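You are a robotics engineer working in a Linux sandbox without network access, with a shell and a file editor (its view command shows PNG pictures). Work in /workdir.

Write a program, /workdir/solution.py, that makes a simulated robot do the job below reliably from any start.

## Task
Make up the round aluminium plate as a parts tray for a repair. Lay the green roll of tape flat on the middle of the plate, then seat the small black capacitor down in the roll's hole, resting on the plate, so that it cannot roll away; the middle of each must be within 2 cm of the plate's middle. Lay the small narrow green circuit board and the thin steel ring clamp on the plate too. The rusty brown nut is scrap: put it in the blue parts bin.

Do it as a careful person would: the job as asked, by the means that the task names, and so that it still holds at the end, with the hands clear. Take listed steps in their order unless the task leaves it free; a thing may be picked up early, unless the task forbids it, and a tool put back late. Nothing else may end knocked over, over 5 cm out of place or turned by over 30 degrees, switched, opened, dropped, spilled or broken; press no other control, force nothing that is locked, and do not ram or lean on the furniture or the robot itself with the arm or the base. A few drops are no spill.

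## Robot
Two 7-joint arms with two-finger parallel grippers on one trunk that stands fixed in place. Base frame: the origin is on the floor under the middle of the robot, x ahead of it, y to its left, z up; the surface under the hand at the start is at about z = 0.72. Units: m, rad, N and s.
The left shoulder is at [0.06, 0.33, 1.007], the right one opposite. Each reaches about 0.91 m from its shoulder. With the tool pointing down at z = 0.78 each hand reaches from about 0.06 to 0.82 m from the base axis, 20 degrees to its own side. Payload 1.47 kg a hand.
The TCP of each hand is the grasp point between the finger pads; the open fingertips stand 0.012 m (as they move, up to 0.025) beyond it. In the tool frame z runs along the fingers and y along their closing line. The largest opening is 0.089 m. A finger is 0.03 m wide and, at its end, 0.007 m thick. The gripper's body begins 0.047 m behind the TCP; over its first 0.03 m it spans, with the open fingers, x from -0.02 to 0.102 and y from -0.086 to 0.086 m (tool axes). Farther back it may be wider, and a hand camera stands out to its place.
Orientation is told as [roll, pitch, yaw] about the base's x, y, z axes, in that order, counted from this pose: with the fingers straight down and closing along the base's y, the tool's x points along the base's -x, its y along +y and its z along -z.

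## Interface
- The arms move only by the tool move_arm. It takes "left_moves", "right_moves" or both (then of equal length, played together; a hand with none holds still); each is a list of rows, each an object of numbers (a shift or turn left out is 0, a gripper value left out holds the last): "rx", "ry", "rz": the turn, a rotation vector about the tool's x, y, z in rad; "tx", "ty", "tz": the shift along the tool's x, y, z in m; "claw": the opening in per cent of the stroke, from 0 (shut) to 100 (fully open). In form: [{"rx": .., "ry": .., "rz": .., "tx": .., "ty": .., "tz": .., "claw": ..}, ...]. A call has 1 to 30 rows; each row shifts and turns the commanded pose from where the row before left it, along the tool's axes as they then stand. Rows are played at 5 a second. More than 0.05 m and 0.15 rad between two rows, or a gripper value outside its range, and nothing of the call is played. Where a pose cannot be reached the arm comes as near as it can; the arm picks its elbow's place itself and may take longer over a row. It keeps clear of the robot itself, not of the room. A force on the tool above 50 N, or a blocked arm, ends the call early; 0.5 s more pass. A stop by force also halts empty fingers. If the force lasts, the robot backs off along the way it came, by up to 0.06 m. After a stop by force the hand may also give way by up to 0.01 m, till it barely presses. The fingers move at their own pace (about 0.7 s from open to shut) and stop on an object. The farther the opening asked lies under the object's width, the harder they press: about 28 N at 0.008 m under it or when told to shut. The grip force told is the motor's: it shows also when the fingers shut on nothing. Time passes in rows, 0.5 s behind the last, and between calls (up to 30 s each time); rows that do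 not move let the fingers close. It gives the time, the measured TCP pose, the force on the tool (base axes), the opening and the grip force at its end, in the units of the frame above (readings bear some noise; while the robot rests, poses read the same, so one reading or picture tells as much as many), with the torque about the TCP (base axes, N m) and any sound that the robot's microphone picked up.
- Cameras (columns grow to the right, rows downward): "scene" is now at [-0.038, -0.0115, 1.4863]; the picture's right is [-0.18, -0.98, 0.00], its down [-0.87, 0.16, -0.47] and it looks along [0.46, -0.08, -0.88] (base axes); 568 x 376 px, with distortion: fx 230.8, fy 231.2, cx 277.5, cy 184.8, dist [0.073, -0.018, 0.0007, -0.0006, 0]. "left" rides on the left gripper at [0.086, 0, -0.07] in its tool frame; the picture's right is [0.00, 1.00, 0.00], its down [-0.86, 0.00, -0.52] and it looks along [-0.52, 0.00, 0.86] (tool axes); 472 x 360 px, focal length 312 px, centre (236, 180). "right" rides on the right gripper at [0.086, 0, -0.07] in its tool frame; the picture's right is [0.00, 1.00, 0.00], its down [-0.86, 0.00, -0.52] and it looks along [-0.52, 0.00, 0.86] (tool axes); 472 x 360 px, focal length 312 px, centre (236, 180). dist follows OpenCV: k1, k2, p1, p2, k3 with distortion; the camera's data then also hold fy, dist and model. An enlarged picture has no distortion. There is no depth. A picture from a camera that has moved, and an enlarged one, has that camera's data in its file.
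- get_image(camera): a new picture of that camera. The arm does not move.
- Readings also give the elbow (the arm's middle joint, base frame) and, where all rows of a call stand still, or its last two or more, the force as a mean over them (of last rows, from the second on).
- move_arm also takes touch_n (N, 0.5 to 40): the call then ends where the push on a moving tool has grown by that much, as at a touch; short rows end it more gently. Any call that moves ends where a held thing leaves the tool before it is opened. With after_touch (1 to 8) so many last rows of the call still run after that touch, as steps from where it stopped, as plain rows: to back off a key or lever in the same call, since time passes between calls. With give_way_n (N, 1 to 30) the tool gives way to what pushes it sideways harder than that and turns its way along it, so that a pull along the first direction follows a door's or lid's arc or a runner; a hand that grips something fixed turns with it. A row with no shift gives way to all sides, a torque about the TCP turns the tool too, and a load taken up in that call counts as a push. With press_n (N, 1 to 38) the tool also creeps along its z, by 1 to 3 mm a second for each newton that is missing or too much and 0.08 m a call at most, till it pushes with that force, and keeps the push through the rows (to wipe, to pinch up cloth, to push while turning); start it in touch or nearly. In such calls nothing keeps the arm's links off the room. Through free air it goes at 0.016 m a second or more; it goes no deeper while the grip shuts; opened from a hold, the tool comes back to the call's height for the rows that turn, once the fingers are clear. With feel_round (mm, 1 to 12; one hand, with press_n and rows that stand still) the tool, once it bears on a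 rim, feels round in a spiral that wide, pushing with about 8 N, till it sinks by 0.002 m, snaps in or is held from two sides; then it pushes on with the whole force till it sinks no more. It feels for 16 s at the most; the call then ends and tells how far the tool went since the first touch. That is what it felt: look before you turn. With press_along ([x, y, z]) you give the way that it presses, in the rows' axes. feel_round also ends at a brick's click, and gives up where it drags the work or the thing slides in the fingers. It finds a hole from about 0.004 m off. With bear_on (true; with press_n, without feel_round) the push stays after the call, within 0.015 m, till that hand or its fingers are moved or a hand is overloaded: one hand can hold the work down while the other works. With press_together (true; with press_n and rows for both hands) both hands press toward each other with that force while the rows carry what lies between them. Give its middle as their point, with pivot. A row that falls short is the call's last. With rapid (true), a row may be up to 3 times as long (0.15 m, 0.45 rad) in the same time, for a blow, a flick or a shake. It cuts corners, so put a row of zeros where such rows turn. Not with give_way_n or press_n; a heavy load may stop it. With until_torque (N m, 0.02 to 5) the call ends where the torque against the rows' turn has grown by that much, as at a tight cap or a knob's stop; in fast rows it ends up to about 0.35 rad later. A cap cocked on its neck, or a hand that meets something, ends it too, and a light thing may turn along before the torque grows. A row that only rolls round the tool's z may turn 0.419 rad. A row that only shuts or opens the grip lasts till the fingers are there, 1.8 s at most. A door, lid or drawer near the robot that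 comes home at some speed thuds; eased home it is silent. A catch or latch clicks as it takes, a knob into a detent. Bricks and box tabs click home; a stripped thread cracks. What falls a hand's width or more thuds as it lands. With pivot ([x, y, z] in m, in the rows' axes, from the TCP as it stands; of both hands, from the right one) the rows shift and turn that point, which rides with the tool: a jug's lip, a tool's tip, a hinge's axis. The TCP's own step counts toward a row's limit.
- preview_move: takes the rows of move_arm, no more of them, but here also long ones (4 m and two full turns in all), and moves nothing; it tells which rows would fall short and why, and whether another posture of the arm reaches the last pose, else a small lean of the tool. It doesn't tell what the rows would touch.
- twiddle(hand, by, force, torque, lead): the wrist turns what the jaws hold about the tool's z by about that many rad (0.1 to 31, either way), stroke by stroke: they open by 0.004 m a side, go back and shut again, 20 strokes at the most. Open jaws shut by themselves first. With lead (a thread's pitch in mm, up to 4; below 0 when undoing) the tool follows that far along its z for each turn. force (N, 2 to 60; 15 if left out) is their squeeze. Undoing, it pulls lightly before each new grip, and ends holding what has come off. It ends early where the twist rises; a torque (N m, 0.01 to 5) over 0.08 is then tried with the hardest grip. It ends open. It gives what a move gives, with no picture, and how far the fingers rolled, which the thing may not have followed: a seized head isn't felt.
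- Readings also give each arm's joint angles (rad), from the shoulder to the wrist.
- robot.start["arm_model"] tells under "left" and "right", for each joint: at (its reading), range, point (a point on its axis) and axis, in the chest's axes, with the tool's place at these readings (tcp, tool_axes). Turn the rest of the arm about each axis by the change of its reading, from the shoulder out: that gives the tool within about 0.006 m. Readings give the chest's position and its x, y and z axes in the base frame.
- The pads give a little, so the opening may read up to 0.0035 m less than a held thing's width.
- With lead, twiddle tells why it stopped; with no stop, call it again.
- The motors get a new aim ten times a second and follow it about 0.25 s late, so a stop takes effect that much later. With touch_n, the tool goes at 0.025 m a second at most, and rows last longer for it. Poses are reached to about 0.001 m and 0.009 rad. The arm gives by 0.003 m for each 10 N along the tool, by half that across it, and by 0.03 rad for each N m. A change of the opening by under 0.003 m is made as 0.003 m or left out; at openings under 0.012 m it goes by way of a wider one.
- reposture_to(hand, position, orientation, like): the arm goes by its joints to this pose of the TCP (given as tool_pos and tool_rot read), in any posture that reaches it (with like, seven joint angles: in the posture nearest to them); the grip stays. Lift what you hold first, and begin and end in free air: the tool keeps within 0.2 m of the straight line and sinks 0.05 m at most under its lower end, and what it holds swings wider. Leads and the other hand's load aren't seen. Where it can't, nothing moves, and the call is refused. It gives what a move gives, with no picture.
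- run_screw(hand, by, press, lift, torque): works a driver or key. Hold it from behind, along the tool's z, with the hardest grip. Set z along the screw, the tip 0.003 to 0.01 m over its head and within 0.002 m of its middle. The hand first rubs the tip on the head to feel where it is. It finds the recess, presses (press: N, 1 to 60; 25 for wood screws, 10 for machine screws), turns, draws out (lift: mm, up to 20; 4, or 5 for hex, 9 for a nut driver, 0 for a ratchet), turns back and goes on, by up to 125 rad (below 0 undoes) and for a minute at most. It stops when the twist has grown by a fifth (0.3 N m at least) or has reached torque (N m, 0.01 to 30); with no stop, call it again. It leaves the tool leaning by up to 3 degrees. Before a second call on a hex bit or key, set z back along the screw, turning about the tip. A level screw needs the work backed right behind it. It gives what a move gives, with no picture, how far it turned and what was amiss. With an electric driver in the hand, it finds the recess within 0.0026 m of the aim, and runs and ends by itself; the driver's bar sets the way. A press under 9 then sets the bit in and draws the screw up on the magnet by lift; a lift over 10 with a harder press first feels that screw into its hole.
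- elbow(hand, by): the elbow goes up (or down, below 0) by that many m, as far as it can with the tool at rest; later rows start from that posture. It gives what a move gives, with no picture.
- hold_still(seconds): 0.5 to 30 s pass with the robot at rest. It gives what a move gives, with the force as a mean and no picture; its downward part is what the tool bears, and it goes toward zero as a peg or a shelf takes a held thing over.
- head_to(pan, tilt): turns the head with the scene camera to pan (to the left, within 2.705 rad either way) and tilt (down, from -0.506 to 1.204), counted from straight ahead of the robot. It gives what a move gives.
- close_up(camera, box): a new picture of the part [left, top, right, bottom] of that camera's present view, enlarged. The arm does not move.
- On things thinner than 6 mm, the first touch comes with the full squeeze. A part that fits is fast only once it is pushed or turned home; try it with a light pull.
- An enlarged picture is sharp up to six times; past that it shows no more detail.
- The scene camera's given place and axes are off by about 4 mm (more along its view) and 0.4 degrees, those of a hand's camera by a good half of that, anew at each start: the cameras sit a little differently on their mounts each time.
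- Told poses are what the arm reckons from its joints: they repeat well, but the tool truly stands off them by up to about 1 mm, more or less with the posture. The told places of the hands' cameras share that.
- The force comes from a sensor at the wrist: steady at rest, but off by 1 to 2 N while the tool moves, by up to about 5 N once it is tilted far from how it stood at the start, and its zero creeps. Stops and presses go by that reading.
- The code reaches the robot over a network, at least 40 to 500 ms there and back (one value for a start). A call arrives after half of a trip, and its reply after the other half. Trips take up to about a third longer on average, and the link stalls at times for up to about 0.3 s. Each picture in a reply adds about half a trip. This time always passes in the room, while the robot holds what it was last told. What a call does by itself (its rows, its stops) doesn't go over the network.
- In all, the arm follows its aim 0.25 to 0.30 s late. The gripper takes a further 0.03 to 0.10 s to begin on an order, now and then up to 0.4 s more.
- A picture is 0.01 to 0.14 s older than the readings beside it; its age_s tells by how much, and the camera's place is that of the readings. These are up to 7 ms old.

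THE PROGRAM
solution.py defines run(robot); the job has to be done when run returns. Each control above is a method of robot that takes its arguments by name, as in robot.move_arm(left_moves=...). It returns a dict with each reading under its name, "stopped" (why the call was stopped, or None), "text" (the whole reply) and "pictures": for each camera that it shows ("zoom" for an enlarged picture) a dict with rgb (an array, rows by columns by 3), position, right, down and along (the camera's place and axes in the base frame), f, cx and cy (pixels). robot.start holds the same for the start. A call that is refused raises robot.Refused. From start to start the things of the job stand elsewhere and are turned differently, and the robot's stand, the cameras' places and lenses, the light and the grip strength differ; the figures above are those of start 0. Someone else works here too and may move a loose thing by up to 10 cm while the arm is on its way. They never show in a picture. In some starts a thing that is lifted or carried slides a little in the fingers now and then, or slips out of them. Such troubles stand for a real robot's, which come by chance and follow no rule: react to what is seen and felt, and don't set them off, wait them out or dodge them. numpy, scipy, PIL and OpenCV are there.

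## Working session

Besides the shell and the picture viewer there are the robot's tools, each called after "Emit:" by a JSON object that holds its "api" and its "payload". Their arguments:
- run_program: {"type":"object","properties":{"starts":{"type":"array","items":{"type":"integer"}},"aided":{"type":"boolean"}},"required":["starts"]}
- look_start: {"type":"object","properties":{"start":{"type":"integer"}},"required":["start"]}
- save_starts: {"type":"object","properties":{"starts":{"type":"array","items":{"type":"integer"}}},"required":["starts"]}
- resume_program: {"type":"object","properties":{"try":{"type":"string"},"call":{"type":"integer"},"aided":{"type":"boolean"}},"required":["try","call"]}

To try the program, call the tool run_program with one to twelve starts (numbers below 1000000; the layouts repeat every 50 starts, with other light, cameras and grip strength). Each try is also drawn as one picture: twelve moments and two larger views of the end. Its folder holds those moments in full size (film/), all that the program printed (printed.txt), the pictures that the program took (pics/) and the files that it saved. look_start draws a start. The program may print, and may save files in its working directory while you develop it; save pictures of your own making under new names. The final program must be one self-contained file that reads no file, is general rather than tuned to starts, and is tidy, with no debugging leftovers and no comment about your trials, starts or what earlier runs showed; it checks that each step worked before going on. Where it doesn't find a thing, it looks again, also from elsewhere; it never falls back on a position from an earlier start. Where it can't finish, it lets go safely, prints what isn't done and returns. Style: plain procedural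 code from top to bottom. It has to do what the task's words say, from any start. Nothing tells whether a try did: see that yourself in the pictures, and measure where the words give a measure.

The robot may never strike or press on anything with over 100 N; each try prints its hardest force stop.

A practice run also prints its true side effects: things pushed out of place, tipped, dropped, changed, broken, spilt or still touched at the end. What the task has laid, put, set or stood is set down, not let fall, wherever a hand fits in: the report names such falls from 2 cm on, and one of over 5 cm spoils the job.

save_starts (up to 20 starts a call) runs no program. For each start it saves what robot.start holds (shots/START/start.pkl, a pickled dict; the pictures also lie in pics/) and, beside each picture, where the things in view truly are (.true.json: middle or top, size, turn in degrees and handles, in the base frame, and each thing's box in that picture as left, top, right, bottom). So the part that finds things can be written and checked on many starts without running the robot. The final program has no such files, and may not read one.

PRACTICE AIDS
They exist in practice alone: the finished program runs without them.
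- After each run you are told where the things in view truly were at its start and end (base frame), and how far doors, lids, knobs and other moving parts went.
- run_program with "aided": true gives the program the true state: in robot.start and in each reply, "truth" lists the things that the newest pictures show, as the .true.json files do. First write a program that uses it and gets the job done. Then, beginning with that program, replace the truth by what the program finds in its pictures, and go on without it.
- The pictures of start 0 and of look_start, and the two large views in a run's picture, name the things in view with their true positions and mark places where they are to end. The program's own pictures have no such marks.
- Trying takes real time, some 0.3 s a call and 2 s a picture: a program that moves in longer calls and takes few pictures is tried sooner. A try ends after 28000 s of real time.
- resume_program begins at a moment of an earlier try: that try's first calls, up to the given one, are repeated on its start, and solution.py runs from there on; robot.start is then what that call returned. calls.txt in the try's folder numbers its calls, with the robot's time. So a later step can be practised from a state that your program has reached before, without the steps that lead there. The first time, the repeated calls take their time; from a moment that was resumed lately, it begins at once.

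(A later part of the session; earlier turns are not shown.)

```bash
cd /workdir; grep -A110 "## dropped" runs/025_start15/log.txt | grep -v "hole black\|measure\|again\|floor\|width\|reposture\|->  *\[-0" | cut -c1-260 | sed -n 14,80p
```

```text
survey {'nut': (([ 0.324, -0.181]), 0.67, 'e9.2')}
  search nut
  no grasp [ 0.33362538 -0.18483168]
  search nut
nut try 5 t=293
  no grasp [ 0.33375393 -0.18479746]
  search nut
nut try 6 t=295
  no grasp [ 0.33343773 -0.18472921]
  search nut
survey {'nut': (([0.182, 0.519]), 0.47, 'e717.8')}
nut try 7 t=301
  search nut
survey {'nut': (([0.184, 0.518]), 0.51, 'e716.5')}
  search nut
survey {'nut': (([0.184, 0.522]), 0.52, 'e720.4')}
  search nut
survey {'nut': (([0.183, 0.518]), 0.45, 'e716.5')}
  search nut
survey {'nut': (([0.184, 0.496]), 0.49, 'e695.2')}
  search nut
survey {'nut': (([0.183, 0.496]), 0.45, 'e695.5')}
  search nut
survey {'nut': (([ 0.323, -0.18 ]), 0.69, 'e10.9')}
  search nut
survey {'nut': (([ 0.322, -0.18 ]), 0.83, 'e11.3')}
  search nut
survey {'nut': (([ 0.323, -0.18 ]), 0.69, 'e10.9')}
nut try 8 t=469
  !! shift plate nut right [ 0.410193   -0.18627767] -3.14007210239882
    (truth: nut moved [0.333, -0.183, 0.73] -> [0.335, -0.175, 0.73] tilt 90)
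    (truth: bin moved [0.329, -0.34, 0.782] -> [0.366, -0.303, 0.783] tilt 0)
  plate e1.4 {'tape': (0.99, 0.001, 'e0.7'), 'board': (1.0, 0.068, 'e0.9'), 'clamp': (0.63, 0.069, 'e1.5')} ['board', 'capacitor', 'clamp', 'tape']
nut try 9 t=505
   MOVE right [ 0.322 -0.173  0.838] -1.55 0.0 got [ 0.3315 -0.1686  0.8506] -1.55 0.0 None [0.147, -0.391, 0.429, 2.773, 0.215, 0.702, -1.204]
   MOVE right [ 0.332 -0.169  0.92 ] -1.55 0.0 got [ 0.3256 -0.1723  0.907 ] -1.55 0.003 None [0.155, -0.485, 0.353, 2.646, 0.218, 1.002, -1.246]
   MOVE right [ 0.322 -0.173  0.838] -1.55 0.0 got [ 0.3311 -0.1698  0.8507] -1.55 0.007 None [0.14, -0.403, 0.436, 2.784, 0.232, 0.693, -1.22]
   MOVE right [ 0.331 -0.17   0.92 ] -1.55 0.01 got [ 0.3264 -0.1727  0.9074] -1.55 0.009 None [0.143, -0.487, 0.36, 2.646, 0.227, 1.002, -1.257]
   MOVE right [ 0.322 -0.173  0.838] -1.55 0.0 got [ 0.3308 -0.1687  0.851 ] -1.55 0.005 None [0.127, -0.401, 0.45, 2.779, 0.237, 0.702, -1.22]
   MOVE right [ 0.331 -0.169  0.92 ] -1.55 0.01 got [ 0.3255 -0.1721  0.9076] -1.55 0.0 None [0.131, -0.487, 0.377, 2.641, 0.227, 1.011, -1.251]
   MOVE right [ 0.322 -0.173  0.838] -1.55 0.0 got [ 0.3309 -0.1698  0.8509] -1.55 0.002 None [0.117, -0.4, 0.456, 2.775, 0.239, 0.707, -1.223]
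   MOVE right [ 0.331 -0.17   0.92 ] -1.55 0.0 got [ 0.3258 -0.1734  0.9072] -1.55 -0.002 None [0.126, -0.494, 0.384, 2.648, 0.229, 1.004, -1.255]
   MOVE right [ 0.322 -0.173  0.838] -1.55 0.0 got [ 0.3306 -0.1689  0.8509] -1.55 0.005 None [0.112, -0.4, 0.464, 2.773, 0.248, 0.709, -1.229]
   MOVE right [ 0.331 -0.169  0.92 ] -1.55 0.01 got [ 0.3252 -0.172   0.9073] -1.55 0.002 None [0.12, -0.497, 0.391, 2.648, 0.237, 1.004, -1.257]
   MOVE right [ 0.322 -0.173  0.838] -1.55 0.0 got [ 0.3304 -0.1691  0.8507] -1.55 0.005 None [0.103, -0.407, 0.476, 2.779, 0.257, 0.703, -1.232]
   MOVE right [ 0.33  -0.169  0.92 ] -1.55 0.01 got [ 0.3255 -0.173   0.9071] -1.55 0.007 None [0.108, -0.496, 0.394, 2.646, 0.246, 1.007, -1.271]
   MOVE right [ 0.322 -0.173  0.838] -1.55 0.0 got [ 0.3303 -0.1698  0.8507] -1.56 -0.002 None [0.094, -0.408, 0.487, 2.779, 0.251, 0.705, -1.227]
   MOVE right [ 0.33 -0.17  0.92] -1.56 -0.0 got [ 0.3247 -0.1731  0.908 ] -1.55 -0.005 None [0.101, -0.501, 0.408, 2.646, 0.241, 1.012, -1.26]
   MOVE right [ 0.322 -0.173  0.838] -1.55 0.0 got [ 0.3314 -0.1692  0.8503] -1.56 0.004 None [0.091, -0.405, 0.487, 2.777, 0.258, 0.702, -1.234]
   MOVE right [ 0.331 -0.169  0.92 ] -1.56 0.0 got [ 0.3257 -0.1724  0.907 ] -1.55 0.0 None [0.07, -0.503, 0.436, 2.644, 0.26, 1.011, -1.278]
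   MOVE right [ 0.322 -0.173  0.838] -1.55 0.0 got [ 0.3299 -0.1693  0.8504] -1.55 0.002 None [0.086, -0.412, 0.496, 2.779, 0.264, 0.709, -1.243]
   MOVE right [ 0.33  -0.169  0.92 ] -1.55 0.0 got [ 0.3247 -0.1728  0.9071] -1.55 -0.005 None [0.061, -0.508, 0.447, 2.644, 0.264, 1.016, -1.285]
   MOVE right [ 0.322 -0.173  0.838] -1.55 0.0 got [ 0.3304 -0.1689  0.8511] -1.55 0.007 None [0.066, -0.408, 0.511, 2.772, 0.281, 0.717, -1.258]
   MOVE right [ 0.33  -0.169  0.92 ] -1.55 0.01 got [ 0.3248 -0.1721  0.907 ] -1.55 0.009 None [0.075, -0.506, 0.429, 2.648, 0.269, 1.011, -1.288]
   MOVE right [ 0.322 -0.173  0.838] -1.55 0.0 got [ 0.3312 -0.1689  0.8502] -1.56 0.002 None [0.058, -0.414, 0.525, 2.777, 0.281, 0.705, -1.243]
   MOVE right [ 0.331 -0.169  0.92 ] -1.56 0.0 got [ 0.3256 -0.1724  0.9083] -1.56 0.0 None [0.065, -0.504, 0.44, 2.641, 0.264, 1.016, -1.276]
   MOVE right [ 0.322 -0.173  0.838] -1.55 0.0 got [ 0.3305 -0.1697  0.8508] -1.55 0.007 None [0.054, -0.419, 0.527, 2.779, 0.293, 0.709, -1.269]
   MOVE right [ 0.33 -0.17  0.92] -1.55 0.01 got [ 0.3253 -0.1727  0.9077] -1.55 0.005 None [0.059, -0.508, 0.442, 2.644, 0.272, 1.016, -1.297]
    (truth: nut moved [0.335, -0.175, 0.73] -> [0.332, -0.171, 0.73] tilt 90)
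    (truth: bin moved [0.366, -0.303, 0.783] -> [0.328, -0.308, 0.783] tilt 0)
  search nut
survey {}
  plate e1.4 {'tape': (0.99, 0.001, 'e0.3'), 'board': (1.0, 0.069, 'e0.7'), 'clamp': (0.63, 0.069, 'e1.3')} ['board', 'capacitor', 'clamp', 'tape']
END ['board', 'capacitor', 'clamp', 'tape'] t=641 {'left': (0.73, ([ 0.2, -1.2,  4.4])), 'right': (0.67, ([-0.6, -1.4,  0.6]))}
```

```bash
cd /workdir && wc -l dev/*.py && cat dev/motion.py && cat build.py
```

```text
   166 dev/aided1.py
    50 dev/base.py
    45 dev/cal.py
    29 dev/cal2.py
    15 dev/crops.py
    30 dev/debug.py
    11 dev/ds.py
    27 dev/e1.py
    32 dev/e2.py
    19 dev/e3.py
    47 dev/ev.py
    30 dev/ev2.py
    23 dev/evp.py
    76 dev/faults.py
    12 dev/feas.py
   623 dev/job.py
    18 dev/kin.py
    21 dev/margins.py
   199 dev/motion.py
    19 dev/nutev.py
     9 dev/rep.py
    16 dev/rep2.py
    11 dev/show.py
   293 dev/vision.py
    30 dev/vw.py
  1851 total
"""Make up the aluminium plate as a parts tray and put the scrap nut in the bin.

The head camera finds things roughly, and a hand camera finds each again just before it is
picked. Heights are found by touch. After every step the plate or the bin is inspected from
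above, and whatever is not as it should be is done again.
"""
import cv2
import numpy as np
from scipy.spatial.transform import Rotation

state = {}

# ---------------------------------------------------------------- moving the arms
TABLE = 0.72
TOOL_DOWN = np.diag([-1.0, 1.0, -1.0])
SIDE = {"left": 1.0, "right": -1.0}
SHOULDER = {"left": np.array([0.06, 0.33, 1.007]), "right": np.array([0.06, -0.33, 1.007])}
STROKE = 0.089
FINGER_HALF = 0.015


def unit(angle):
    return np.array([np.cos(angle), np.sin(angle)])


def wrap(angle, period=2 * np.pi):
    return (angle + period / 2) % period - period / 2


def at(xy, z):
    return np.array([xy[0], xy[1], z])


def apart(a, b):
    return float(np.hypot(a[0] - b[0], a[1] - b[1]))


def axes(yaw, lean=0.0, roll=0.0):
    """Tool axes. The hand camera trails the yaw; a positive lean swings the fingers to its side."""
    return Rotation.from_euler("xyz", [roll, lean, yaw]).as_matrix() @ TOOL_DOWN


def tip_length(opening):
    """How far the fingertips stand beyond the TCP at this opening."""
    return float(np.interp(opening, [0.0, 0.013, 0.022, 0.04, 0.053, 0.071, 0.089],
                           [0.0246, 0.0254, 0.0254, 0.0242, 0.0225, 0.0184, 0.0124]))


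def tip_depth(opening, lean):
    """How far the lowest corner of the fingertips hangs under the TCP."""
    return tip_length(opening) * np.cos(lean) + FINGER_HALF * abs(np.sin(lean))


def bearing(hand, xy):
    return np.arctan2(xy[1] - SHOULDER[hand][1], xy[0] - SHOULDER[hand][0])


def twist(hand, xy, yaw):
    """How far the hand is turned outward from the line between its shoulder and xy."""
    return SIDE[hand] * (yaw - bearing(hand, xy))


def yaws_for(hand, xy, first, step):
    """The yaws first + n * step that keep the last joint off its ends."""
    yaws = first + step * np.arange(-round(13 / step), round(13 / step))
    return [yaw for yaw in yaws if 0.25 < twist(hand, xy, yaw) < 4.3]


def in_reach(hand, position, yaw, lean):
    """Whether the wrist lies well inside the arm's range."""
    z = axes(yaw, lean)[:, 2]
    to_shoulder = SHOULDER[hand] - (position - 0.247 * z)
    along = to_shoulder @ z
    across = np.linalg.norm(to_shoulder - along * z)
    return np.hypot(along, across - 0.076) < 0.632 and across > 0.188


def tool_pose(hand):
    roll, lean, yaw = state["reading"][hand + "_tool_rot"]
    position = np.array(state["reading"][hand + "_tool_pos"])
    middle = bearing(hand, position) + SIDE[hand] * 2.1
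    return position, middle + wrap(yaw - middle), lean, roll


def opening_of(hand):
    return state["reading"][hand + "_gripper_width"]


def claw(opening):
    return float(np.clip(100 * opening / STROKE, 0, 100))


def play(robot, hand, rows, **options):
    """Play rows, in as many calls as it takes; returns why the arm stopped early, or None."""
    for first in range(0, len(rows), 30):
        state["reading"] = robot.move_arm(**{hand + "_moves": rows[first:first + 30]}, **options)
        if 'limit' in (state["reading"]["stopped"] or ''): log('   !! FORCE', rows[0], len(rows), state['reading']['stopped'], state['reading'][hand + '_ft_force'])  #DBG
        if state["reading"]["stopped"]:
            return state["reading"]["stopped"]
    return None


def rows_through(hand, poses):
    position, yaw, lean, roll = tool_pose(hand)
    frame = axes(yaw, lean, roll)
    rows = []
    for goal, yaw, lean in poses:
        goal_frame = axes(yaw, lean)
        turn = Rotation.from_matrix(frame.T @ goal_frame).as_rotvec()
        values = [*turn, *(frame.T @ (goal - position))]
        rows.append({key: float(value) for key, value in zip(("rx", "ry", "rz", "tx", "ty", "tz"), values)})
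        position, frame = goal, goal_frame
    return rows


def move(robot, hand, goal, yaw=None, lean=None, opening=None, step=0.04):
    """Go along a line that bends round the shoulder, easing in and out; True if the hand got there."""
    start, yaw0, lean0, roll0 = tool_pose(hand)
    yaw = yaw0 if yaw is None else yaw
    lean = lean0 if lean is None else lean
    turn = np.linalg.norm([yaw - yaw0, lean - lean0, roll0])
    count = int(np.ceil(max(np.linalg.norm(goal - start) / step, turn / 0.13, 1)))
    paces = np.ones(count) if count < 3 else np.r_[0.5, np.ones(count - 1), 0.5]
    shoulder = SHOULDER[hand][:2]
    nearest = min(0.22, apart(start, shoulder), apart(goal, shoulder))
    poses = []
    for share in np.cumsum(paces) / paces.sum():
        point = start + share * (goal - start)
        point[:2] = shoulder + (point[:2] - shoulder) * max(1.0, nearest / apart(point, shoulder))
        poses.append((point, yaw0 + share * (yaw - yaw0), lean0 + share * (lean - lean0)))
    rows = rows_through(hand, poses)
    if opening is not None:
        rows[0]["claw"] = claw(opening)
    stopped = play(robot, hand, rows)
    position, yaw1, lean1, _ = tool_pose(hand)
    if stopped or np.linalg.norm(position - goal) >= 0.005 or np.hypot(yaw1 - yaw, lean1 - lean) >= 0.04: log('   MOVE', hand, goal.round(3), round(yaw,2), round(lean,2), 'got', position, round(yaw1,2), lean1, stopped, state['reading'][hand+'_joint angles'])  #DBG
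    return not stopped and np.linalg.norm(position - goal) < 0.005 and np.hypot(yaw1 - yaw, lean1 - lean) < 0.04


def rise(robot, hand, z, **options):
    position = tool_pose(hand)[0]
    return position[2] > z - 0.002 or move(robot, hand, at(position, z), **options)


def set_fingers(robot, hand, opening):
    play(robot, hand, [{"claw": claw(opening)}])


def feel_down(robot, hand, xy, z):
    """Sink onto xy, slowly from just over the height z; returns the TCP's height at the touch, or None."""
    position, yaw, lean, _ = tool_pose(hand)
    heights = np.r_[np.arange(position[2] - 0.001, z + 0.0035, -0.004), np.arange(z + 0.003, z - 0.007, -0.001)]
    poses = [(at(xy, height), yaw, lean) for height in heights if height < position[2]]
    stopped = play(robot, hand, rows_through(hand, poses), touch_n=3.0)
    if stopped and 'changed by as much' not in stopped: log('   FEEL', stopped)  #DBG
    return tool_pose(hand)[0][2] if stopped else None


def park(robot, hand):
    """Lift the hand to its own side, out of the head's view of the bench, with the elbow up."""
    position = np.array([0.42, 0.48 * SIDE[hand], TABLE + 0.42])
    yaw = bearing(hand, position) + SIDE[hand] * 0.6
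    posture = [-0.4, -0.2, 0.0, 1.8, 0.0, 1.5, -2.55]
    rise(robot, hand, TABLE + 0.2)
    arrived = move(robot, hand, position, yaw, 0.0, STROKE)
    if not arrived or np.abs(np.subtract(state["reading"][hand + "_joint angles"], posture)).max() > 1.2:
        log('   reposture', hand, state["reading"][hand + "_joint angles"])  #DBG
        try:
            state["reading"] = robot.reposture_to(hand=hand, position=position.tolist(),
                                                  orientation=[0.0, 0.0, float(yaw)], like=posture)
            log('     ->', state["reading"][hand + "_joint angles"], state['reading']['stopped'])  #DBG
        except robot.Refused:
            log('   refused')  #DBG
            pass
    state["out"].discard(hand)


def travel(robot, hand, goal, yaw, lean):
    """Bring an empty hand to a pose over the bench, with the other hand out of its way."""
    for other in state["out"] - {hand}:
        park(robot, other)
    for fresh in (False, True):
        if fresh or abs(state["reading"][hand + "_joint angles"][0]) > 2.2:
            park(robot, hand)
        state["out"].add(hand)
        position = tool_pose(hand)[0]
        clear = TABLE + (0.2 if passes_bin(position, goal) else 0.1)
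        rise(robot, hand, clear)
        if goal[2] < clear and passes_bin(position, goal):
            move(robot, hand, at(goal, clear), yaw, lean, STROKE)
        if move(robot, hand, goal, yaw, lean, STROKE):
            return True
    return False


def passes_bin(start, goal):
    """Whether a hand on the way from start to goal comes near the bin."""
    the_bin = state["things"].get("bin")
    return the_bin is not None and min(apart(point, the_bin["xy"]) for point in np.linspace(start, goal, 12)) < 0.26
import sys,re,pickle
src=''.join(open('/workdir/dev/%s.py'%n).read() for n in('motion','vision','job'))
if sys.argv[1:]==['final']:
    src=''.join(l for l in src.splitlines(True) if '#DBG' not in l)
    src=re.sub(r'spy\((robot\..*)\)(\["pictures"\]\[camera\])',r'\1\2',src); src=re.sub(r'spy\((robot\..*)\)\n',r'\1\n',src)
    assert 'spy' not in src and 'log(' not in src.replace('np.log(','')
else:
    src+=open('/workdir/dev/debug.py').read()
    if sys.argv[1:]:
        F={}
        for a in sys.argv[1:]:
            n,f=a.split('='); s=pickle.load(open('/workdir/shots/%s/start.pkl'%n,'rb'))
            F[tuple(float(v) for v in list(s['left_tool_pos'])+list(s['right_tool_pos']))]=f
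        assert len(F)==len(sys.argv)-1
        src+='FAULTS=%r\n'%F+open('/workdir/dev/faults.py').read()
open('/workdir/solution.py','w').write(src); compile(src,'solution.py','exec'); print(len(src.splitlines()),'lines')
```

```bash
cd /workdir && cat dev/job.py
```

```text
# ---------------------------------------------------------------- keeping track of things
PARTS = ("tape", "capacitor", "board", "clamp", "nut")
BENCH_VIEWS = [(x, y) for y in (0.02, 0.4) for x in (0.3, 0.52, 0.74)]
SWEEP = [("left", (0.36, 0.45)), ("left", (0.6, 0.35)), ("left", (0.36, 0.15)), ("left", (0.68, 0.08)),
         ("right", (0.42, -0.05)), ("right", (0.42, -0.35))]


def update(name, pictures, centre=None, half=0.55):
    """Note the likeliest place of a thing in these pictures; False if they do not show it."""
    found = [f for picture in pictures for f in find_in(picture, name, centre, half)]
    found = [f for f in found if f["xy"][0] > 0.1 and min(apart(f["xy"], s) for s in SHOULDER.values()) < 0.89]
    doubt = lambda f: sum(0.3 for other, xy in state["vain"] if other == name and apart(xy, f["xy"]) < 0.02)
    if found:
        state["things"][name] = max(found, key=lambda f: f["score"] + 0.3 * f["bare"] + 0.02 * (f["shape"] == name) - doubt(f))
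    return bool(found)


def survey(robot, names):
    """Look over the bench with the head, both hands out of the way; also map the bulky things at the rear."""
    for hand in sorted(state["out"]):
        park(robot, hand)
    photo(robot, "scene")
    pictures = [zoom(robot, "scene", at((0.43, -0.15), TABLE), 1.0)]
    for name in {"plate", "bin"} & set(names):
        update(name, pictures)
    pictures += [zoom(robot, "scene", at(xy, TABLE), 0.52) for xy in BENCH_VIEWS]
    for name in set(names) - {"plate", "bin"}:
        update(name, pictures)
    rear = plan_view(zoom(robot, "scene", at((0.75, 0.2), TABLE), 1.2), TABLE, np.array([0.8, 0.15]), np.array([0.3, 0.6]), 0.004)
    black = ((rear["dark"] > 0.9) & (np.abs(rear["warm"]) < 0.3)).astype(np.float32)
    bulky = cv2.dilate(cv2.erode(black, np.ones((5, 5))), np.ones((11, 11)))
    state["rear"] = dict(rear, bulky=cv2.GaussianBlur(bulky, (0, 0), 2.5))
    cv2.imwrite('bulky.png', (np.hstack([rear['dark'], state['rear']['bulky']]) * 255).astype(np.uint8))  #DBG
    log('survey', {n: (t['xy'].round(3), round(t['score'], 2), err(n)) for n, t in state['things'].items() if n in names})  #DBG


def overlook(robot, xy, height, hand=None):
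    """Look down on xy from high up; returns the hand that did and its picture, or None."""
    poses = []
    for side in [hand] if hand else SIDE:
        for turn in (0.6, 1.5, 2.4):
            for lean in (0.35, 0.2, 0.0, -0.2):
                yaw = bearing(side, xy) + SIDE[side] * turn
                eye, view = axes(yaw, lean) @ CAMERA_PLACE, axes(yaw, lean) @ CAMERA_VIEW
                position = at(xy - eye[:2] + view[:2] * (height + eye[2]) / view[2], TABLE + height)
                if in_reach(side, position, yaw, lean):
                    cost = 0.1 * turn - lean + (0.0 if side in state["out"] else 0.5 - 0.05 * SIDE[side])
                    poses.append((cost, side, position, yaw, lean))
    for _, side, position, yaw, lean in sorted(poses, key=lambda pose: pose[0])[:2]:
        if state["out"] == {side}:
            rise(robot, side, TABLE + 0.15)
        if travel(robot, side, position, yaw, lean):
            return side, photo(robot, side)
    return None


def search(robot, name):
    """Find a thing that is not where it was: from above that place, from the head, then along the bench."""
    log('  search', name)  #DBG
    lost = state["things"].pop(name, None)
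    places = [(None, lost["xy"])] if lost else []
    for hand, xy in places + [("head", None)] + SWEEP:
        if hand == "head":
            survey(robot, [name])
        else:
            looked = overlook(robot, np.array(xy), 0.2 if name == "clamp" else 0.3, hand)
            if looked:
                update(name, [looked[1]])
        if name in state["things"]:
            return True
    return False


def follow(robot, name):
    """See from the head whether someone has moved the plate or the bin, and if so go by its new place."""
    old = state["things"][name]
    update(name, [zoom(robot, "scene", at(old["xy"], TABLE + 0.03), 0.8)], old["xy"], 0.32)
    shift = state["things"][name]["xy"] - old["xy"]
    if np.linalg.norm(shift) < 0.04:
        state["things"][name] = old
        return False
    log('  !! follow', name, shift)  #DBG
    for part in state["done"] - {"nut"} if name == "plate" else ():
        state["things"][part]["xy"] = state["things"][part]["xy"] + shift
    return True


def discs(name):
    """A thing's footprint as discs (middle, radius)."""
    thing = state["things"][name]
    if name == "board":
        return [(thing["xy"] + along * unit(thing["yaw"]), 0.012) for along in np.linspace(-0.034, 0.034, 7)]
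    if name == "clamp":
        return [(thing["xy"], 0.016), (thing["xy"] + 0.018 * unit(thing["yaw"]), 0.006)]
    return [(thing["xy"], {"tape": TAPE_RADIUS, "plate": PLATE_RADIUS}.get(name, 0.0125))]


def overlap(points, names, margin):
    """How far the points reach into the footprints of the named things, widened by a margin."""
    depths = [radius + margin - np.linalg.norm(points - middle, axis=-1).min()
              for name in names if name in state["things"] for middle, radius in discs(name)]
    return max(depths + [0.0])


def lies_on_plate(name):
    """Whether all of a part lies inside the plate's rim, and not on another part."""
    inside = all(apart(xy, state["things"]["plate"]["xy"]) + radius < PLATE_RADIUS - 0.005 for xy, radius in discs(name))
    return inside and overlap(np.array([xy for xy, _ in discs(name)]), state["done"] - {name, "nut"}, 0.006) == 0


def capacitor_in_hole(picture):
    """Whether the tape's hole, seen from above, shows something black and not just the bright plate."""
    tape = state["things"]["tape"]
    view = plan_view(picture, tape["floor"] + 0.012, tape["xy"], 0.1)
    points = tape["xy"] + np.array([p for p in grid(0.013, 0.001) if np.hypot(*p) < 0.013])
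    black = (sample(view, "dark", points) > 0.75) & (sample(view, "warm", points) < 0.14)
    log('    hole black %.2f' % black.mean())  #DBG
    return black.mean() > 0.15


def measure(robot, name):
    """Measure the plate or the bin from straight above; returns the hand that looked and its picture, or None."""
    for _ in range(4):
        if name not in state["things"] and not search(robot, name):
            return None
        expected = state["things"][name]["xy"]
        looked = overlook(robot, expected, 0.3) if name == "plate" else overlook(robot, expected, 0.36, "right")
        if not (looked and update(name, [looked[1]], expected, 0.35)):
            search(robot, name)
        elif apart(state["things"][name]["xy"], expected) < 0.04:
            log('  measure', name, err(name))  #DBG
            return looked
    return None


def inspect_plate(robot):
    """See what lies on the plate, and note which steps hold."""
    things, done = state["things"], state["done"]
    looked = measure(robot, "plate")
    done &= {"nut"}
    if looked is None:
        return
    middle = things["plate"]["xy"]
    picture = zoom(robot, looked[0], at(middle, TABLE), 0.32)
    shown = [name for name in ("tape", "board", "clamp") if update(name, [picture], middle, 0.16)]
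    if "tape" in shown and apart(things["tape"]["xy"], middle) < 0.008:
        done.add("tape")
    if "tape" in shown and apart(things["tape"]["xy"], middle) < 0.11 and capacitor_in_hole(picture):
        things["capacitor"] = dict(things["tape"], shape="capacitor")
        done.add("capacitor")
    for name in ("board", "clamp"):
        if name in shown and lies_on_plate(name):
            done.add(name)
    log('  plate', err('plate'), {n: (round(things[n]['score'], 2), round(apart(things[n]['xy'], middle), 3), err(n)) for n in shown}, sorted(done))  #DBG


def inspect_bin(robot):
    """See whether the nut lies on the bin's blue floor."""
    looked = measure(robot, "bin")
    if looked is None:
        return
    the_bin = state["things"]["bin"]
    view = plan_view(looked[1], TABLE + 0.01, the_bin["xy"], 0.2)
    ground = np.array([the_bin["xy"] + u * unit(the_bin["yaw"]) + v * unit(the_bin["yaw"] + np.pi / 2)
                       for u, v in grid(0.096, 0.002) if abs(v) < 0.058])
    other_colour = (sample(view, "blue", ground) < 0.2) & (sample(view, "seen", ground) > 0.5)
    log('  bin', err('bin'), 'area mm2', other_colour.sum() * 4)  #DBG
    if other_colour.sum() * 0.002 ** 2 > 0.0001:
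        state["done"].add("nut")


# ---------------------------------------------------------------- picking up
# The ways to pinch each shape: yaw of the hand against the shape's, width, height of the part,
# height of the fingertips over the ground, how far askew the fingers may close, and a cost.
# The capacitor is held high, so that it reaches into the tape's hole when the fingers rest on the tape.
GRIPS = {
    "tape": [(0.0, 0.062, 0.010, 0.003, 0.0, 0.0)],
    "capacitor": [(np.pi / 2, 0.022, 0.012, 0.007, 0.0, 0.0), (0.0, 0.016, 0.008, 0.003, 0.0, 0.9)],
    "board": [(0.0, 0.020, 0.006, 0.0005, 1.05, 0.0)],
    "flipped board": [(0.0, 0.018, 0.002, 0.0003, 0.5, 0.0)],
    "clamp": [(0.0, 0.031, 0.002, 0.0003, 0.0, 0.0)],
    "nut": [(np.pi / 6, 0.021, 0.007, 0.001, 0.0, 0.0)],
    "upright nut": [(np.pi / 2, 0.012, 0.012, 0.003, 0.0, 0.0), (0.0, 0.024, 0.012, 0.003, 0.0, 0.6)],
}
HAND_HULL = np.array([(x, y, z) for x, half, z in ((0.115, 0.025, -0.05), (0.02, 0.086, -0.05), (-0.03, 0.07, -0.06),
                                                  (-0.05, 0.04, -0.13), (-0.05, 0.04, -0.22)) for y in (-half, 0, half)])
HOVER = 0.09


def finger_marks(xy, yaw, opening):
    """Where the two fingers come down."""
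    return np.array([xy + along * unit(yaw) + side * (opening / 2 + out) * unit(yaw + np.pi / 2)
                     for along in (-FINGER_HALF, 0, FINGER_HALF) for side in (1, -1) for out in (0.0, 0.009)])


def crowding(position, yaw, lean):
    """A cost for the body of the hand coming near the bulky things at the rear or the bin; infinite if it meets the bin."""
    hull = position + HAND_HULL @ axes(yaw, lean).T
    cost = 1.5 * (sample(state["rear"], "bulky", hull[:, :2]) * sample(state["rear"], "seen", hull[:, :2])).max()
    the_bin = state["things"].get("bin")
    if the_bin is not None:
        flat = (hull[:, :2] - the_bin["xy"]) @ np.c_[unit(the_bin["yaw"]), unit(the_bin["yaw"] + np.pi / 2)]
        gap = np.c_[np.abs(flat) - BIN_SIZE[:2] / 2, hull[:, 2] - TABLE - BIN_SIZE[2]].max(1).min()
        cost += 150 * max(0.0, 0.025 - gap) if gap > 0.008 else np.inf
    return cost


def failures(part):
    """The hand's yaws in the tries that have failed where this part lies."""
    return [yaw for place, yaw in state["failed"] if apart(place, part["xy"]) < 0.01]


def grasps(name, hand):
    """All the ways in which a hand could take a part where it lies, each with a cost."""
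    part = state["things"][name]
    period = SHAPES[part["shape"]][1]
    others = [other for other in PARTS + ("plate",) if not overlap(part["xy"], [other], 0.006)]
    for turn, width, height, clear, most_skew, cost in GRIPS[part["shape"]]:
        square = part["yaw"] + turn
        for yaw in yaws_for(hand, part["xy"], square, np.pi / 24):
            skew = abs(wrap(yaw - square, period)) if period else 0.0
            lug = abs(np.sin(yaw - square)) if name == "clamp" else 0.0
            for shift in (0.0, 0.007, -0.007) if skew < most_skew + 0.01 else ():
                xy = part["xy"] + shift * unit(yaw)
                for lean in np.arange(0.0, 0.95, 0.05):
                    slope = max(np.tan(lean), 1e-3)
                    inset = min(FINGER_HALF, 0.5 * (height - clear) * (1 / slope - slope))
                    corner = axes(yaw, lean) @ [-FINGER_HALF, 0, tip_length(width)]
                    position = at(xy + inset * unit(yaw), part["floor"] + clear) - corner
                    if in_reach(hand, position, yaw, lean) and in_reach(hand, position + [0, 0, HOVER], yaw, lean):
                        break
                else:
                    continue
                wrist = twist(hand, xy, yaw)
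                across = width / np.cos(skew) + min(2 * FINGER_HALF, height * (1 / slope + slope)) * np.tan(skew)
                opening = across + 0.012 * lug + (0.02 if name == "tape" else 0.014)
                if opening > STROKE + 0.004 or (lean > 0.3 and wrist > 1.5 and (hand == "right" or wrist < 2.85)):
                    continue
                marks = finger_marks(xy, yaw, opening)
                clutter = (sample(part["view"], "seen", marks) - sample(part["view"], "bare", marks)).mean()
                uphill = max(0.0, max(map(floor_at, marks)) - part["floor"]) if "plate" not in others else 0.0
                repeats = sum(abs(wrap(yaw - tried, np.pi)) < 0.4 for tried in failures(part))
                price = (cost + 2 * skew + 2 * lean + 0.1 * wrist + max(0.0, lug - 0.5) + 60 * abs(shift) + 1.5 * clutter
                         + 150 * (overlap(marks, others, 0.003) + uphill) + crowding(position, yaw, lean) + 0.5 * repeats)
                yield {"name": name, "hand": hand, "position": position, "yaw": yaw, "lean": lean, "width": width,
                       "clear": clear, "uphill": uphill, "opening": min(opening, STROKE), "cost": price}


def choose_grasp(name, last, loyalty):
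    """The best grasp, with a liking for the last one chosen. Only the right hand reaches the bin."""
    liking = {"left": 5.0, "right": 0.0} if name == "nut" else {"left": 0.0, "right": 0.3}
    change = lambda g: 0.0 if last is None else 0.5 if g["hand"] != last["hand"] else 0.3 * min(1.5, abs(g["yaw"] - last["yaw"]))
    options = [grasp for hand in SIDE for grasp in grasps(name, hand) if grasp["cost"] < np.inf]
    if name == "nut" and any(g["hand"] == "left" and g["lean"] < 0.2 for g in options):
        options = [g for g in options if g["lean"] < (0.2 if g["hand"] == "left" else 0.01)]
    return min(options, key=lambda g: g["cost"] + liking[g["hand"]] + loyalty * change(g), default=None)


def drift(robot, hand, part):
    """Look at a part again from close by; how far off it seems, or None if it no longer lies as it did."""
    new = fit(plan_view(photo(robot, hand), part["floor"], part["xy"], 0.07), part["shape"], part["xy"], part["floor"])
    period = SHAPES[part["shape"]][1]
    turned = abs(wrap(new["yaw"] - part["yaw"], period)) if period else 0.0
    log('    again', part['shape'], '%.2f' % new['score'], 'moved %.1f mm %.2f' % (1000 * apart(new["xy"], part["xy"]), turned))  #DBG
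    return new["xy"] - part["xy"] if new["score"] > 0.25 and apart(new["xy"], part["xy"]) < 0.004 and turned < 0.3 else None


def approach(robot, name):
    """Bring open fingers just over a part that is seen to lie still; returns the grasp, or None."""
    grasp, doubted = None, None
    # A part may seem to lie differently from each side, so the later looks keep to the side they are on.
    for loyalty in (1, 1, 1, 4, 4, 4, 4, 4):
        if name not in state["things"] and not search(robot, name):
< truncated lines 276-330 >
...  yaw = min(yaws_for(hand, way[0], np.arctan2(away[1], away[0]) + np.pi / 2, np.pi), key=lambda a: abs(a - tool_pose(hand)[1]))
    rise(robot, hand, TABLE + 0.085)
    log('  !! pull clear', name, 'r %.3f -> %.3f' % (out, apart(way[-1], middle)))  #DBG
    if move(robot, hand, at(way[0], TABLE + 0.085), yaw, 0.0, 0.0):
        touch = feel_down(robot, hand, way[0], floor_at(way[0]) + height)
        log('    touch', touch and round(1000 * (touch - floor_at(way[0]) - height), 1))  #DBG
        if touch is not None:
            poses = [(at(xy, touch - 0.0012 + floor_at(xy) - floor_at(way[0])), yaw, 0.0) for xy in way]
            play(robot, hand, rows_through(hand, poses))
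            log('    pulled', state['reading']['stopped'], tool_pose(hand)[0], poses[-1][0], state['reading'][hand + '_ft_force'])  #DBG
            state["things"][name] = dict(part, xy=part["xy"] + way[-1] - way[0], floor=floor_at(way[-1]))


def shift_plate(robot, name):
    """Push the plate a little way off a part that was dropped by its rim, and may lie under it or lean on it."""
    middle = state["things"]["plate"]["xy"]
    dropped = state["dropped"].pop(name, middle)
    if not 0.11 < apart(dropped, middle) < 0.25:
        return False
    view = plan_view(zoom(robot, "scene", at(dropped, TABLE), 0.5), TABLE, dropped, 0.2)
    side = np.arctan2(dropped[1] - middle[1], dropped[0] - middle[0])
    turn = max((side - 0.5, side + 0.5), key=lambda a: sample(view, "bare", middle + 0.175 * unit(a) + grid(0.025, 0.005)).mean())
    spot = middle + (PLATE_RADIUS + 0.018) * unit(turn)
    hand = min(SIDE, key=lambda h: apart(spot, SHOULDER[h]))
    yaw = min(yaws_for(hand, spot, turn + np.pi / 2, np.pi), key=lambda a: crowding(at(spot, TABLE + 0.03), a, 0.0))
    log('  !! shift plate', name, hand, spot, yaw)  #DBG
    if travel(robot, hand, at(spot, TABLE + 0.085), yaw, 0.0):
        set_fingers(robot, hand, 0.0)
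        if feel_down(robot, hand, spot, TABLE + 0.012 + tip_length(0.0)) is None:
            for inward in (0.038, 0.03):
                move(robot, hand, at(spot - inward * unit(turn), tool_pose(hand)[0][2]), step=0.005)
    inspect_plate(robot)
    return True


def pinch(robot, hold):
    """Feel for the ground beside a part, close the fingers on it and lift it a little; True if it is held."""
    hand, name, lean = hold["hand"], hold["name"], hold["lean"]
    part = state["things"][name]
    touch = feel_down(robot, hand, hold["position"], part["floor"] + hold["uphill"] + tip_depth(hold["opening"], lean))
    ground = part["floor"] if touch is None else touch - tip_depth(opening_of(hand), lean)
    log('  floor', ground, part['floor'], 'uphill %.4f' % hold['uphill'], state['reading'][hand + '_joint angles'])  #DBG
    if ground > part["floor"] + hold["uphill"] + 0.0045:
        return False
    floor = min(ground, part["floor"] + 0.001)
    tips = max(ground + 0.0003, floor + hold["clear"])
    move(robot, hand, at(hold["position"], tips + tip_depth(hold["width"], lean)))
    state["hold"] = hold
    set_fingers(robot, hand, hold["width"] - 0.009)
    position = tool_pose(hand)[0]
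    hold["hang"] = position[2] - floor
    hold["ahead"] = (hold["xy"] - position[:2]) @ unit(hold["yaw"])
    # Tape that is near the middle with the capacitor in it is barely lifted, so that it takes the capacitor along.
    slide = name == "tape" and "capacitor" in state["done"] and apart(part["xy"], state["things"]["plate"]["xy"]) < 0.05
    hold["level"] = floor + 0.004 if slide else max(TABLE + 0.033, floor + 0.02)
    log('  width', opening_of(hand), state['reading'][hand + '_grasp_force'], 'ahead %.4f' % hold['ahead'])  #DBG
    return (holds(hold) and opening_of(hand) < hold["width"] + 0.008
            and move(robot, hand, at(position, hold["level"] + hold["hang"]), step=0.01) and holds(hold))


def pick(robot, name):
    """Take a part up; returns the hold, or None with the hand empty and drawn up."""
    hold = approach(robot, name)
    if hold is None:
        return None
    if hemmed_in(name):
        pull_clear(robot, hold["hand"], name)
    elif pinch(robot, hold):
        return hold
    log('  !! pick failed', opening_of(hold['hand']), state['reading']['stopped'])  #DBG
    state["failed"].append((hold["xy"], hold["yaw"]))
    let_go(robot)
    rise(robot, hold["hand"], TABLE + 0.1)
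    return None


# ---------------------------------------------------------------- setting down
def tcp_over(hold, xy, yaw, level):
    """Where the TCP stands when the held part is over xy with its underside at this level."""
    return at(xy - hold["ahead"] * unit(yaw), level + hold["hang"])


def carry(robot, hold, xy, yaw, level=None):
    goal = tcp_over(hold, xy, yaw, level or hold["level"])
    return move(robot, hold["hand"], goal, yaw, step=0.02 if hold["name"] == "capacitor" else 0.03) and holds(hold)


def lower(robot, hold, xy, floor, slack=0.0045):
    """Lower the held part onto xy; True if it came to rest no more than the slack over that floor."""
    goal = tcp_over(hold, xy, tool_pose(hold["hand"])[1], floor)
    touch = feel_down(robot, hold["hand"], goal, goal[2])
    log('  lower', hold['name'], 'touch %s mm' % (touch and round(1000 * (touch - goal[2]), 1)), opening_of(hold['hand']))  #DBG
    hold["resting"] = touch is not None
    return touch is not None and touch < goal[2] + slack and holds(hold)


def let_go(robot):
    """Open the fingers, first setting down what they still hold in the air, and draw the hand up."""
    hold = state.pop("hold", None)
    if hold is None:
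        return
    hand, name = hold["hand"], hold["name"]
    position, yaw, _, _ = tool_pose(hand)
    xy = position[:2] + hold.get("ahead", 0.0) * unit(yaw)
    if not holds(hold):
        log('  !! LOST', name, position, state['reading']['stopped'])  #DBG
        state["dropped"][name] = xy
    elif "hang" in hold and not hold.get("resting"):
        lower(robot, hold, xy, floor_at(xy))
    set_fingers(robot, hand, max(hold["width"], opening_of(hand)) + (0.016 if name == "tape" else 0.009))
    rise(robot, hand, tool_pose(hand)[0][2] + 0.02, step=0.007)
    rise(robot, hand, TABLE + (0.19 if passes_bin(position, position) else 0.1))
    state["things"][name] = dict(state["things"][name], xy=xy, floor=floor_at(xy))


def choose_place(hold):
    """Where on the plate the held part goes, and the hand's yaw there; None if out of reach."""
    name, hand, things = hold["name"], hold["hand"], state["things"]
    middle, (here, yaw_now, _, _) = things["plate"]["xy"], tool_pose(hand)
    others = [other for other in PARTS if other != name]
    places = []
    for yaw in yaws_for(hand, middle, yaw_now, np.pi / 12):
        if name in ("tape", "capacitor"):
            spots = [middle if name == "tape" else things["tape"]["xy"]]
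        else:
            out = 0.07 * unit(yaw + np.pi / 2) if name == "board" else 0.068 * unit(yaw)
            spots = [middle + out, middle - out]
        for xy in spots:
            position = tcp_over(hold, xy, yaw, floor_at(xy))
            if not all(in_reach(hand, position + [0, 0, up], yaw, hold["lean"]) for up in (0.0, 0.06)):
                continue
            cost = 0.2 * abs(yaw - yaw_now) + crowding(position, yaw, hold["lean"])
            if name != "capacitor":
                cost += 50 * overlap(finger_marks(xy, yaw, hold["width"] + 0.012), others, 0.006)
            if name in ("board", "clamp"):
                body = xy + np.outer(np.linspace(-1, 1, 5) * (0.035 if name == "board" else 0.012), unit(yaw))
                cost += 100 * overlap(body, others, 0.022) + 8 * overlap(np.linspace(here[:2], xy, 30), ["tape"], 0.02)
            places.append((cost, xy, yaw))
    return min(places, key=lambda place: place[0])[1:] if places else None


def aim_at_hole(robot, hand):
    """With the capacitor over the tape, see where the tape truly is; True if it is right below."""
    old = state["things"]["tape"]["xy"]
    picture = photo(robot, hand)
    if not update("tape", [picture], old, 0.1):
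        log('    tape not seen')  #DBG
        update("tape", [zoom(robot, "scene", at(old, TABLE), 0.45)], old, 0.16)
        return False
    log('    hole %.2f' % state['things']['tape']['score'], 'off %.1f' % (1000 * apart(state["things"]["tape"]["xy"], old)), err('tape'))  #DBG
    return apart(state["things"]["tape"]["xy"], old) < 0.004


def lay_on_plate(robot, name):
    """Pick a part, set it down in its place on the plate, and inspect the plate."""
    hold = pick(robot, name)
    nudges = [0.0, 0.007, -0.007] if name == "capacitor" else [0.0]
    for attempt in range(7 if hold else 0):
        place = choose_place(hold)
        if place is None:
            break
        xy, yaw = place
        hold["resting"] = False
        if not carry(robot, hold, xy, yaw):
            break
        if name == "capacitor":
            if not aim_at_hole(robot, hold["hand"]):
                continue
            xy = state["things"]["tape"]["xy"]
        elif attempt == 0 and follow(robot, "plate"):
            continue
        floor = floor_at(xy) + (TAPE_HEIGHT - hold["clear"] if name == "capacitor" else 0.0)
        # A capacitor that has slid in the fingers may catch on the tape: then try a little to either side.
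        if lower(robot, hold, xy + nudges.pop(0) * unit(yaw), floor) or not holds(hold) or not nudges:
            break
        rise(robot, hold["hand"], hold["level"] + hold["hang"])
        hold["resting"] = False
    let_go(robot)
    inspect_plate(robot)


def pass_to_right_hand(robot, hold):
    """Set the nut down on a bare stretch of bench that the right hand reaches."""
    middle = state["things"]["plate"]["xy"]
    view = plan_view(zoom(robot, "scene", at(middle + [0, 0.15], TABLE), 0.8), TABLE, middle, 0.4, 0.002)
    ring = np.concatenate([circle(radius, 0)[:, :2] for radius in (0.0, 0.02, 0.04, 0.06)])
    spots = [xy for xy in middle + grid(0.3, 0.015) if apart(xy, middle) > PLATE_RADIUS + 0.04 and xy[1] > middle[1]
             and all(0.27 < apart(xy, shoulder) < 0.66 for shoulder in SHOULDER.values())]
    if spots:
        xy = max(spots, key=lambda p: sample(view, "bare", p + ring).mean() - 0.2 * abs(p[0] - middle[0]) - 0.2 * apart(p, middle))
        yaw = min(yaws_for(hold["hand"], xy, hold["yaw"], 0.2), key=lambda a: abs(a - hold["yaw"]))
        log('  relay', xy, sample(view, "bare", xy + ring).mean())  #DBG
        if carry(robot, hold, xy, yaw):
            lower(robot, hold, xy, TABLE)
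    let_go(robot)


def last_low_point(start):
    """The point on the plate where the nut, coming from start, rises to the bin without passing over the parts."""
    middle, goal = state["things"]["plate"]["xy"], state["things"]["bin"]["xy"]
    points = [middle + 0.1 * unit(turn) for turn in TURNS if apart(middle + 0.1 * unit(turn), goal) > 0.27]
    way = lambda point: np.r_[np.linspace(start, point, 30), np.linspace(point, goal, 30)]
    return min(points, key=lambda point: 4 * overlap(way(point), ["tape"], 0.03) + overlap(way(point), ["board", "clamp"], 0.02)
               + 0.3 * apart(point, goal), default=start)


def put_in_bin(robot, hold):
    """Carry the nut low till near the bin, over its wall, and down to its floor."""
    hand, over = hold["hand"], TABLE + BIN_SIZE[2] + 0.025
    for attempt in range(4):
        the_bin = state["things"]["bin"]
        yaws = yaws_for(hand, the_bin["xy"], the_bin["yaw"], np.pi)
        reaches = lambda a: in_reach(hand, tcp_over(hold, the_bin["xy"] + 0.035 * unit(a), a, over), a, hold["lean"])
        yaw = min(yaws, key=lambda a: abs(a - tool_pose(hand)[1]) + 10 * (not reaches(a)))
        xy = the_bin["xy"] + 0.035 * unit(yaw)
        here = tool_pose(hand)[0][:2]
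        hold["resting"] = False
        if attempt == 0 and apart(here, the_bin["xy"]) > 0.38:
            carry(robot, hold, last_low_point(here), yaw)
        if not (holds(hold) and rise(robot, hand, over + hold["hang"]) and holds(hold) and carry(robot, hold, xy, yaw, over)):
            break
        if attempt == 0 and follow(robot, "bin"):
            continue
        seen = fit(plan_view(photo(robot, hand), TABLE + BIN_SIZE[2], the_bin["xy"], 0.2, 0.0015), "bin", the_bin["xy"], TABLE)
        log('    bin held %.2f' % seen['score'], (1000 * (seen['xy'] - the_bin['xy'])).round(1), round(wrap(seen['yaw'] - the_bin['yaw'], np.pi), 2))  #DBG
        if seen["score"] > 0.25 and abs((seen["xy"] - the_bin["xy"]) @ unit(yaw + np.pi / 2)) > 0.007:
            state["things"]["bin"] = seen
        elif lower(robot, hold, xy, TABLE + 0.004, 0.014) or not holds(hold):
            break
    let_go(robot)


def scrap_nut(robot):
    hold = pick(robot, "nut")
    if hold and hold["hand"] == "left":
        pass_to_right_hand(robot, hold)
    elif hold:
        put_in_bin(robot, hold)
        inspect_bin(robot)
        if "nut" not in state["done"]:
            search(robot, "nut")


# ---------------------------------------------------------------- the job
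STEPS = {"tape": "the tape is not on the middle of the plate", "capacitor": "the capacitor is not in the tape's hole",
         "board": "the circuit board is not on the plate", "clamp": "the ring clamp is not on the plate",
         "nut": "the nut is not in the bin"}
TRIES = 9


def do_job(robot):
    things, done = state["things"], state["done"]
    for hand in ("right", "left"):
        park(robot, hand)
    state["reading"] = robot.head_to(pan=0.15, tilt=1.0)
    survey(robot, ("plate", "bin") + PARTS)
    measure(robot, "bin")
    inspect_plate(robot)
    tries = dict.fromkeys(PARTS, TRIES)
    while "plate" in things:
        possible = {"capacitor": "tape" in done, "nut": "bin" in things}
        waiting = [name for name in PARTS if name not in done and tries[name] > 0 and possible.get(name, True)]
        if not waiting:
            return
        name = waiting[0]
        tries[name] -= 1
        log(name, 'try', TRIES - tries[name], 't=%.0f' % state['reading']['time_s'])  #DBG
        found = name in things or search(robot, name)
        if (not found or len(failures(things[name])) > 2) and shift_plate(robot, name):
            continue
        if not found:
            tries[name] = min(tries[name] - 2, 1)
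        elif name != "nut":
            lay_on_plate(robot, name)
        else:
            scrap_nut(robot)
            if "nut" in done or tries["nut"] <= 0:
                inspect_plate(robot)


def run(robot):
    state.clear()
    state.update(reading=robot.start, things={}, done=set(), out=set(), frames={}, vain=[], failed=[], dropped={},
                 mounts={hand: (0.15, np.zeros(3)) for hand in SIDE})
    try:
        do_job(robot)
    except robot.Refused as refusal:
        print("The robot refused a call:", refusal)
    let_go(robot)
    for hand in sorted(state["out"]):
        park(robot, hand)
    for name, complaint in STEPS.items():
        if name not in state["done"]:
            print("Not done:", complaint)
```

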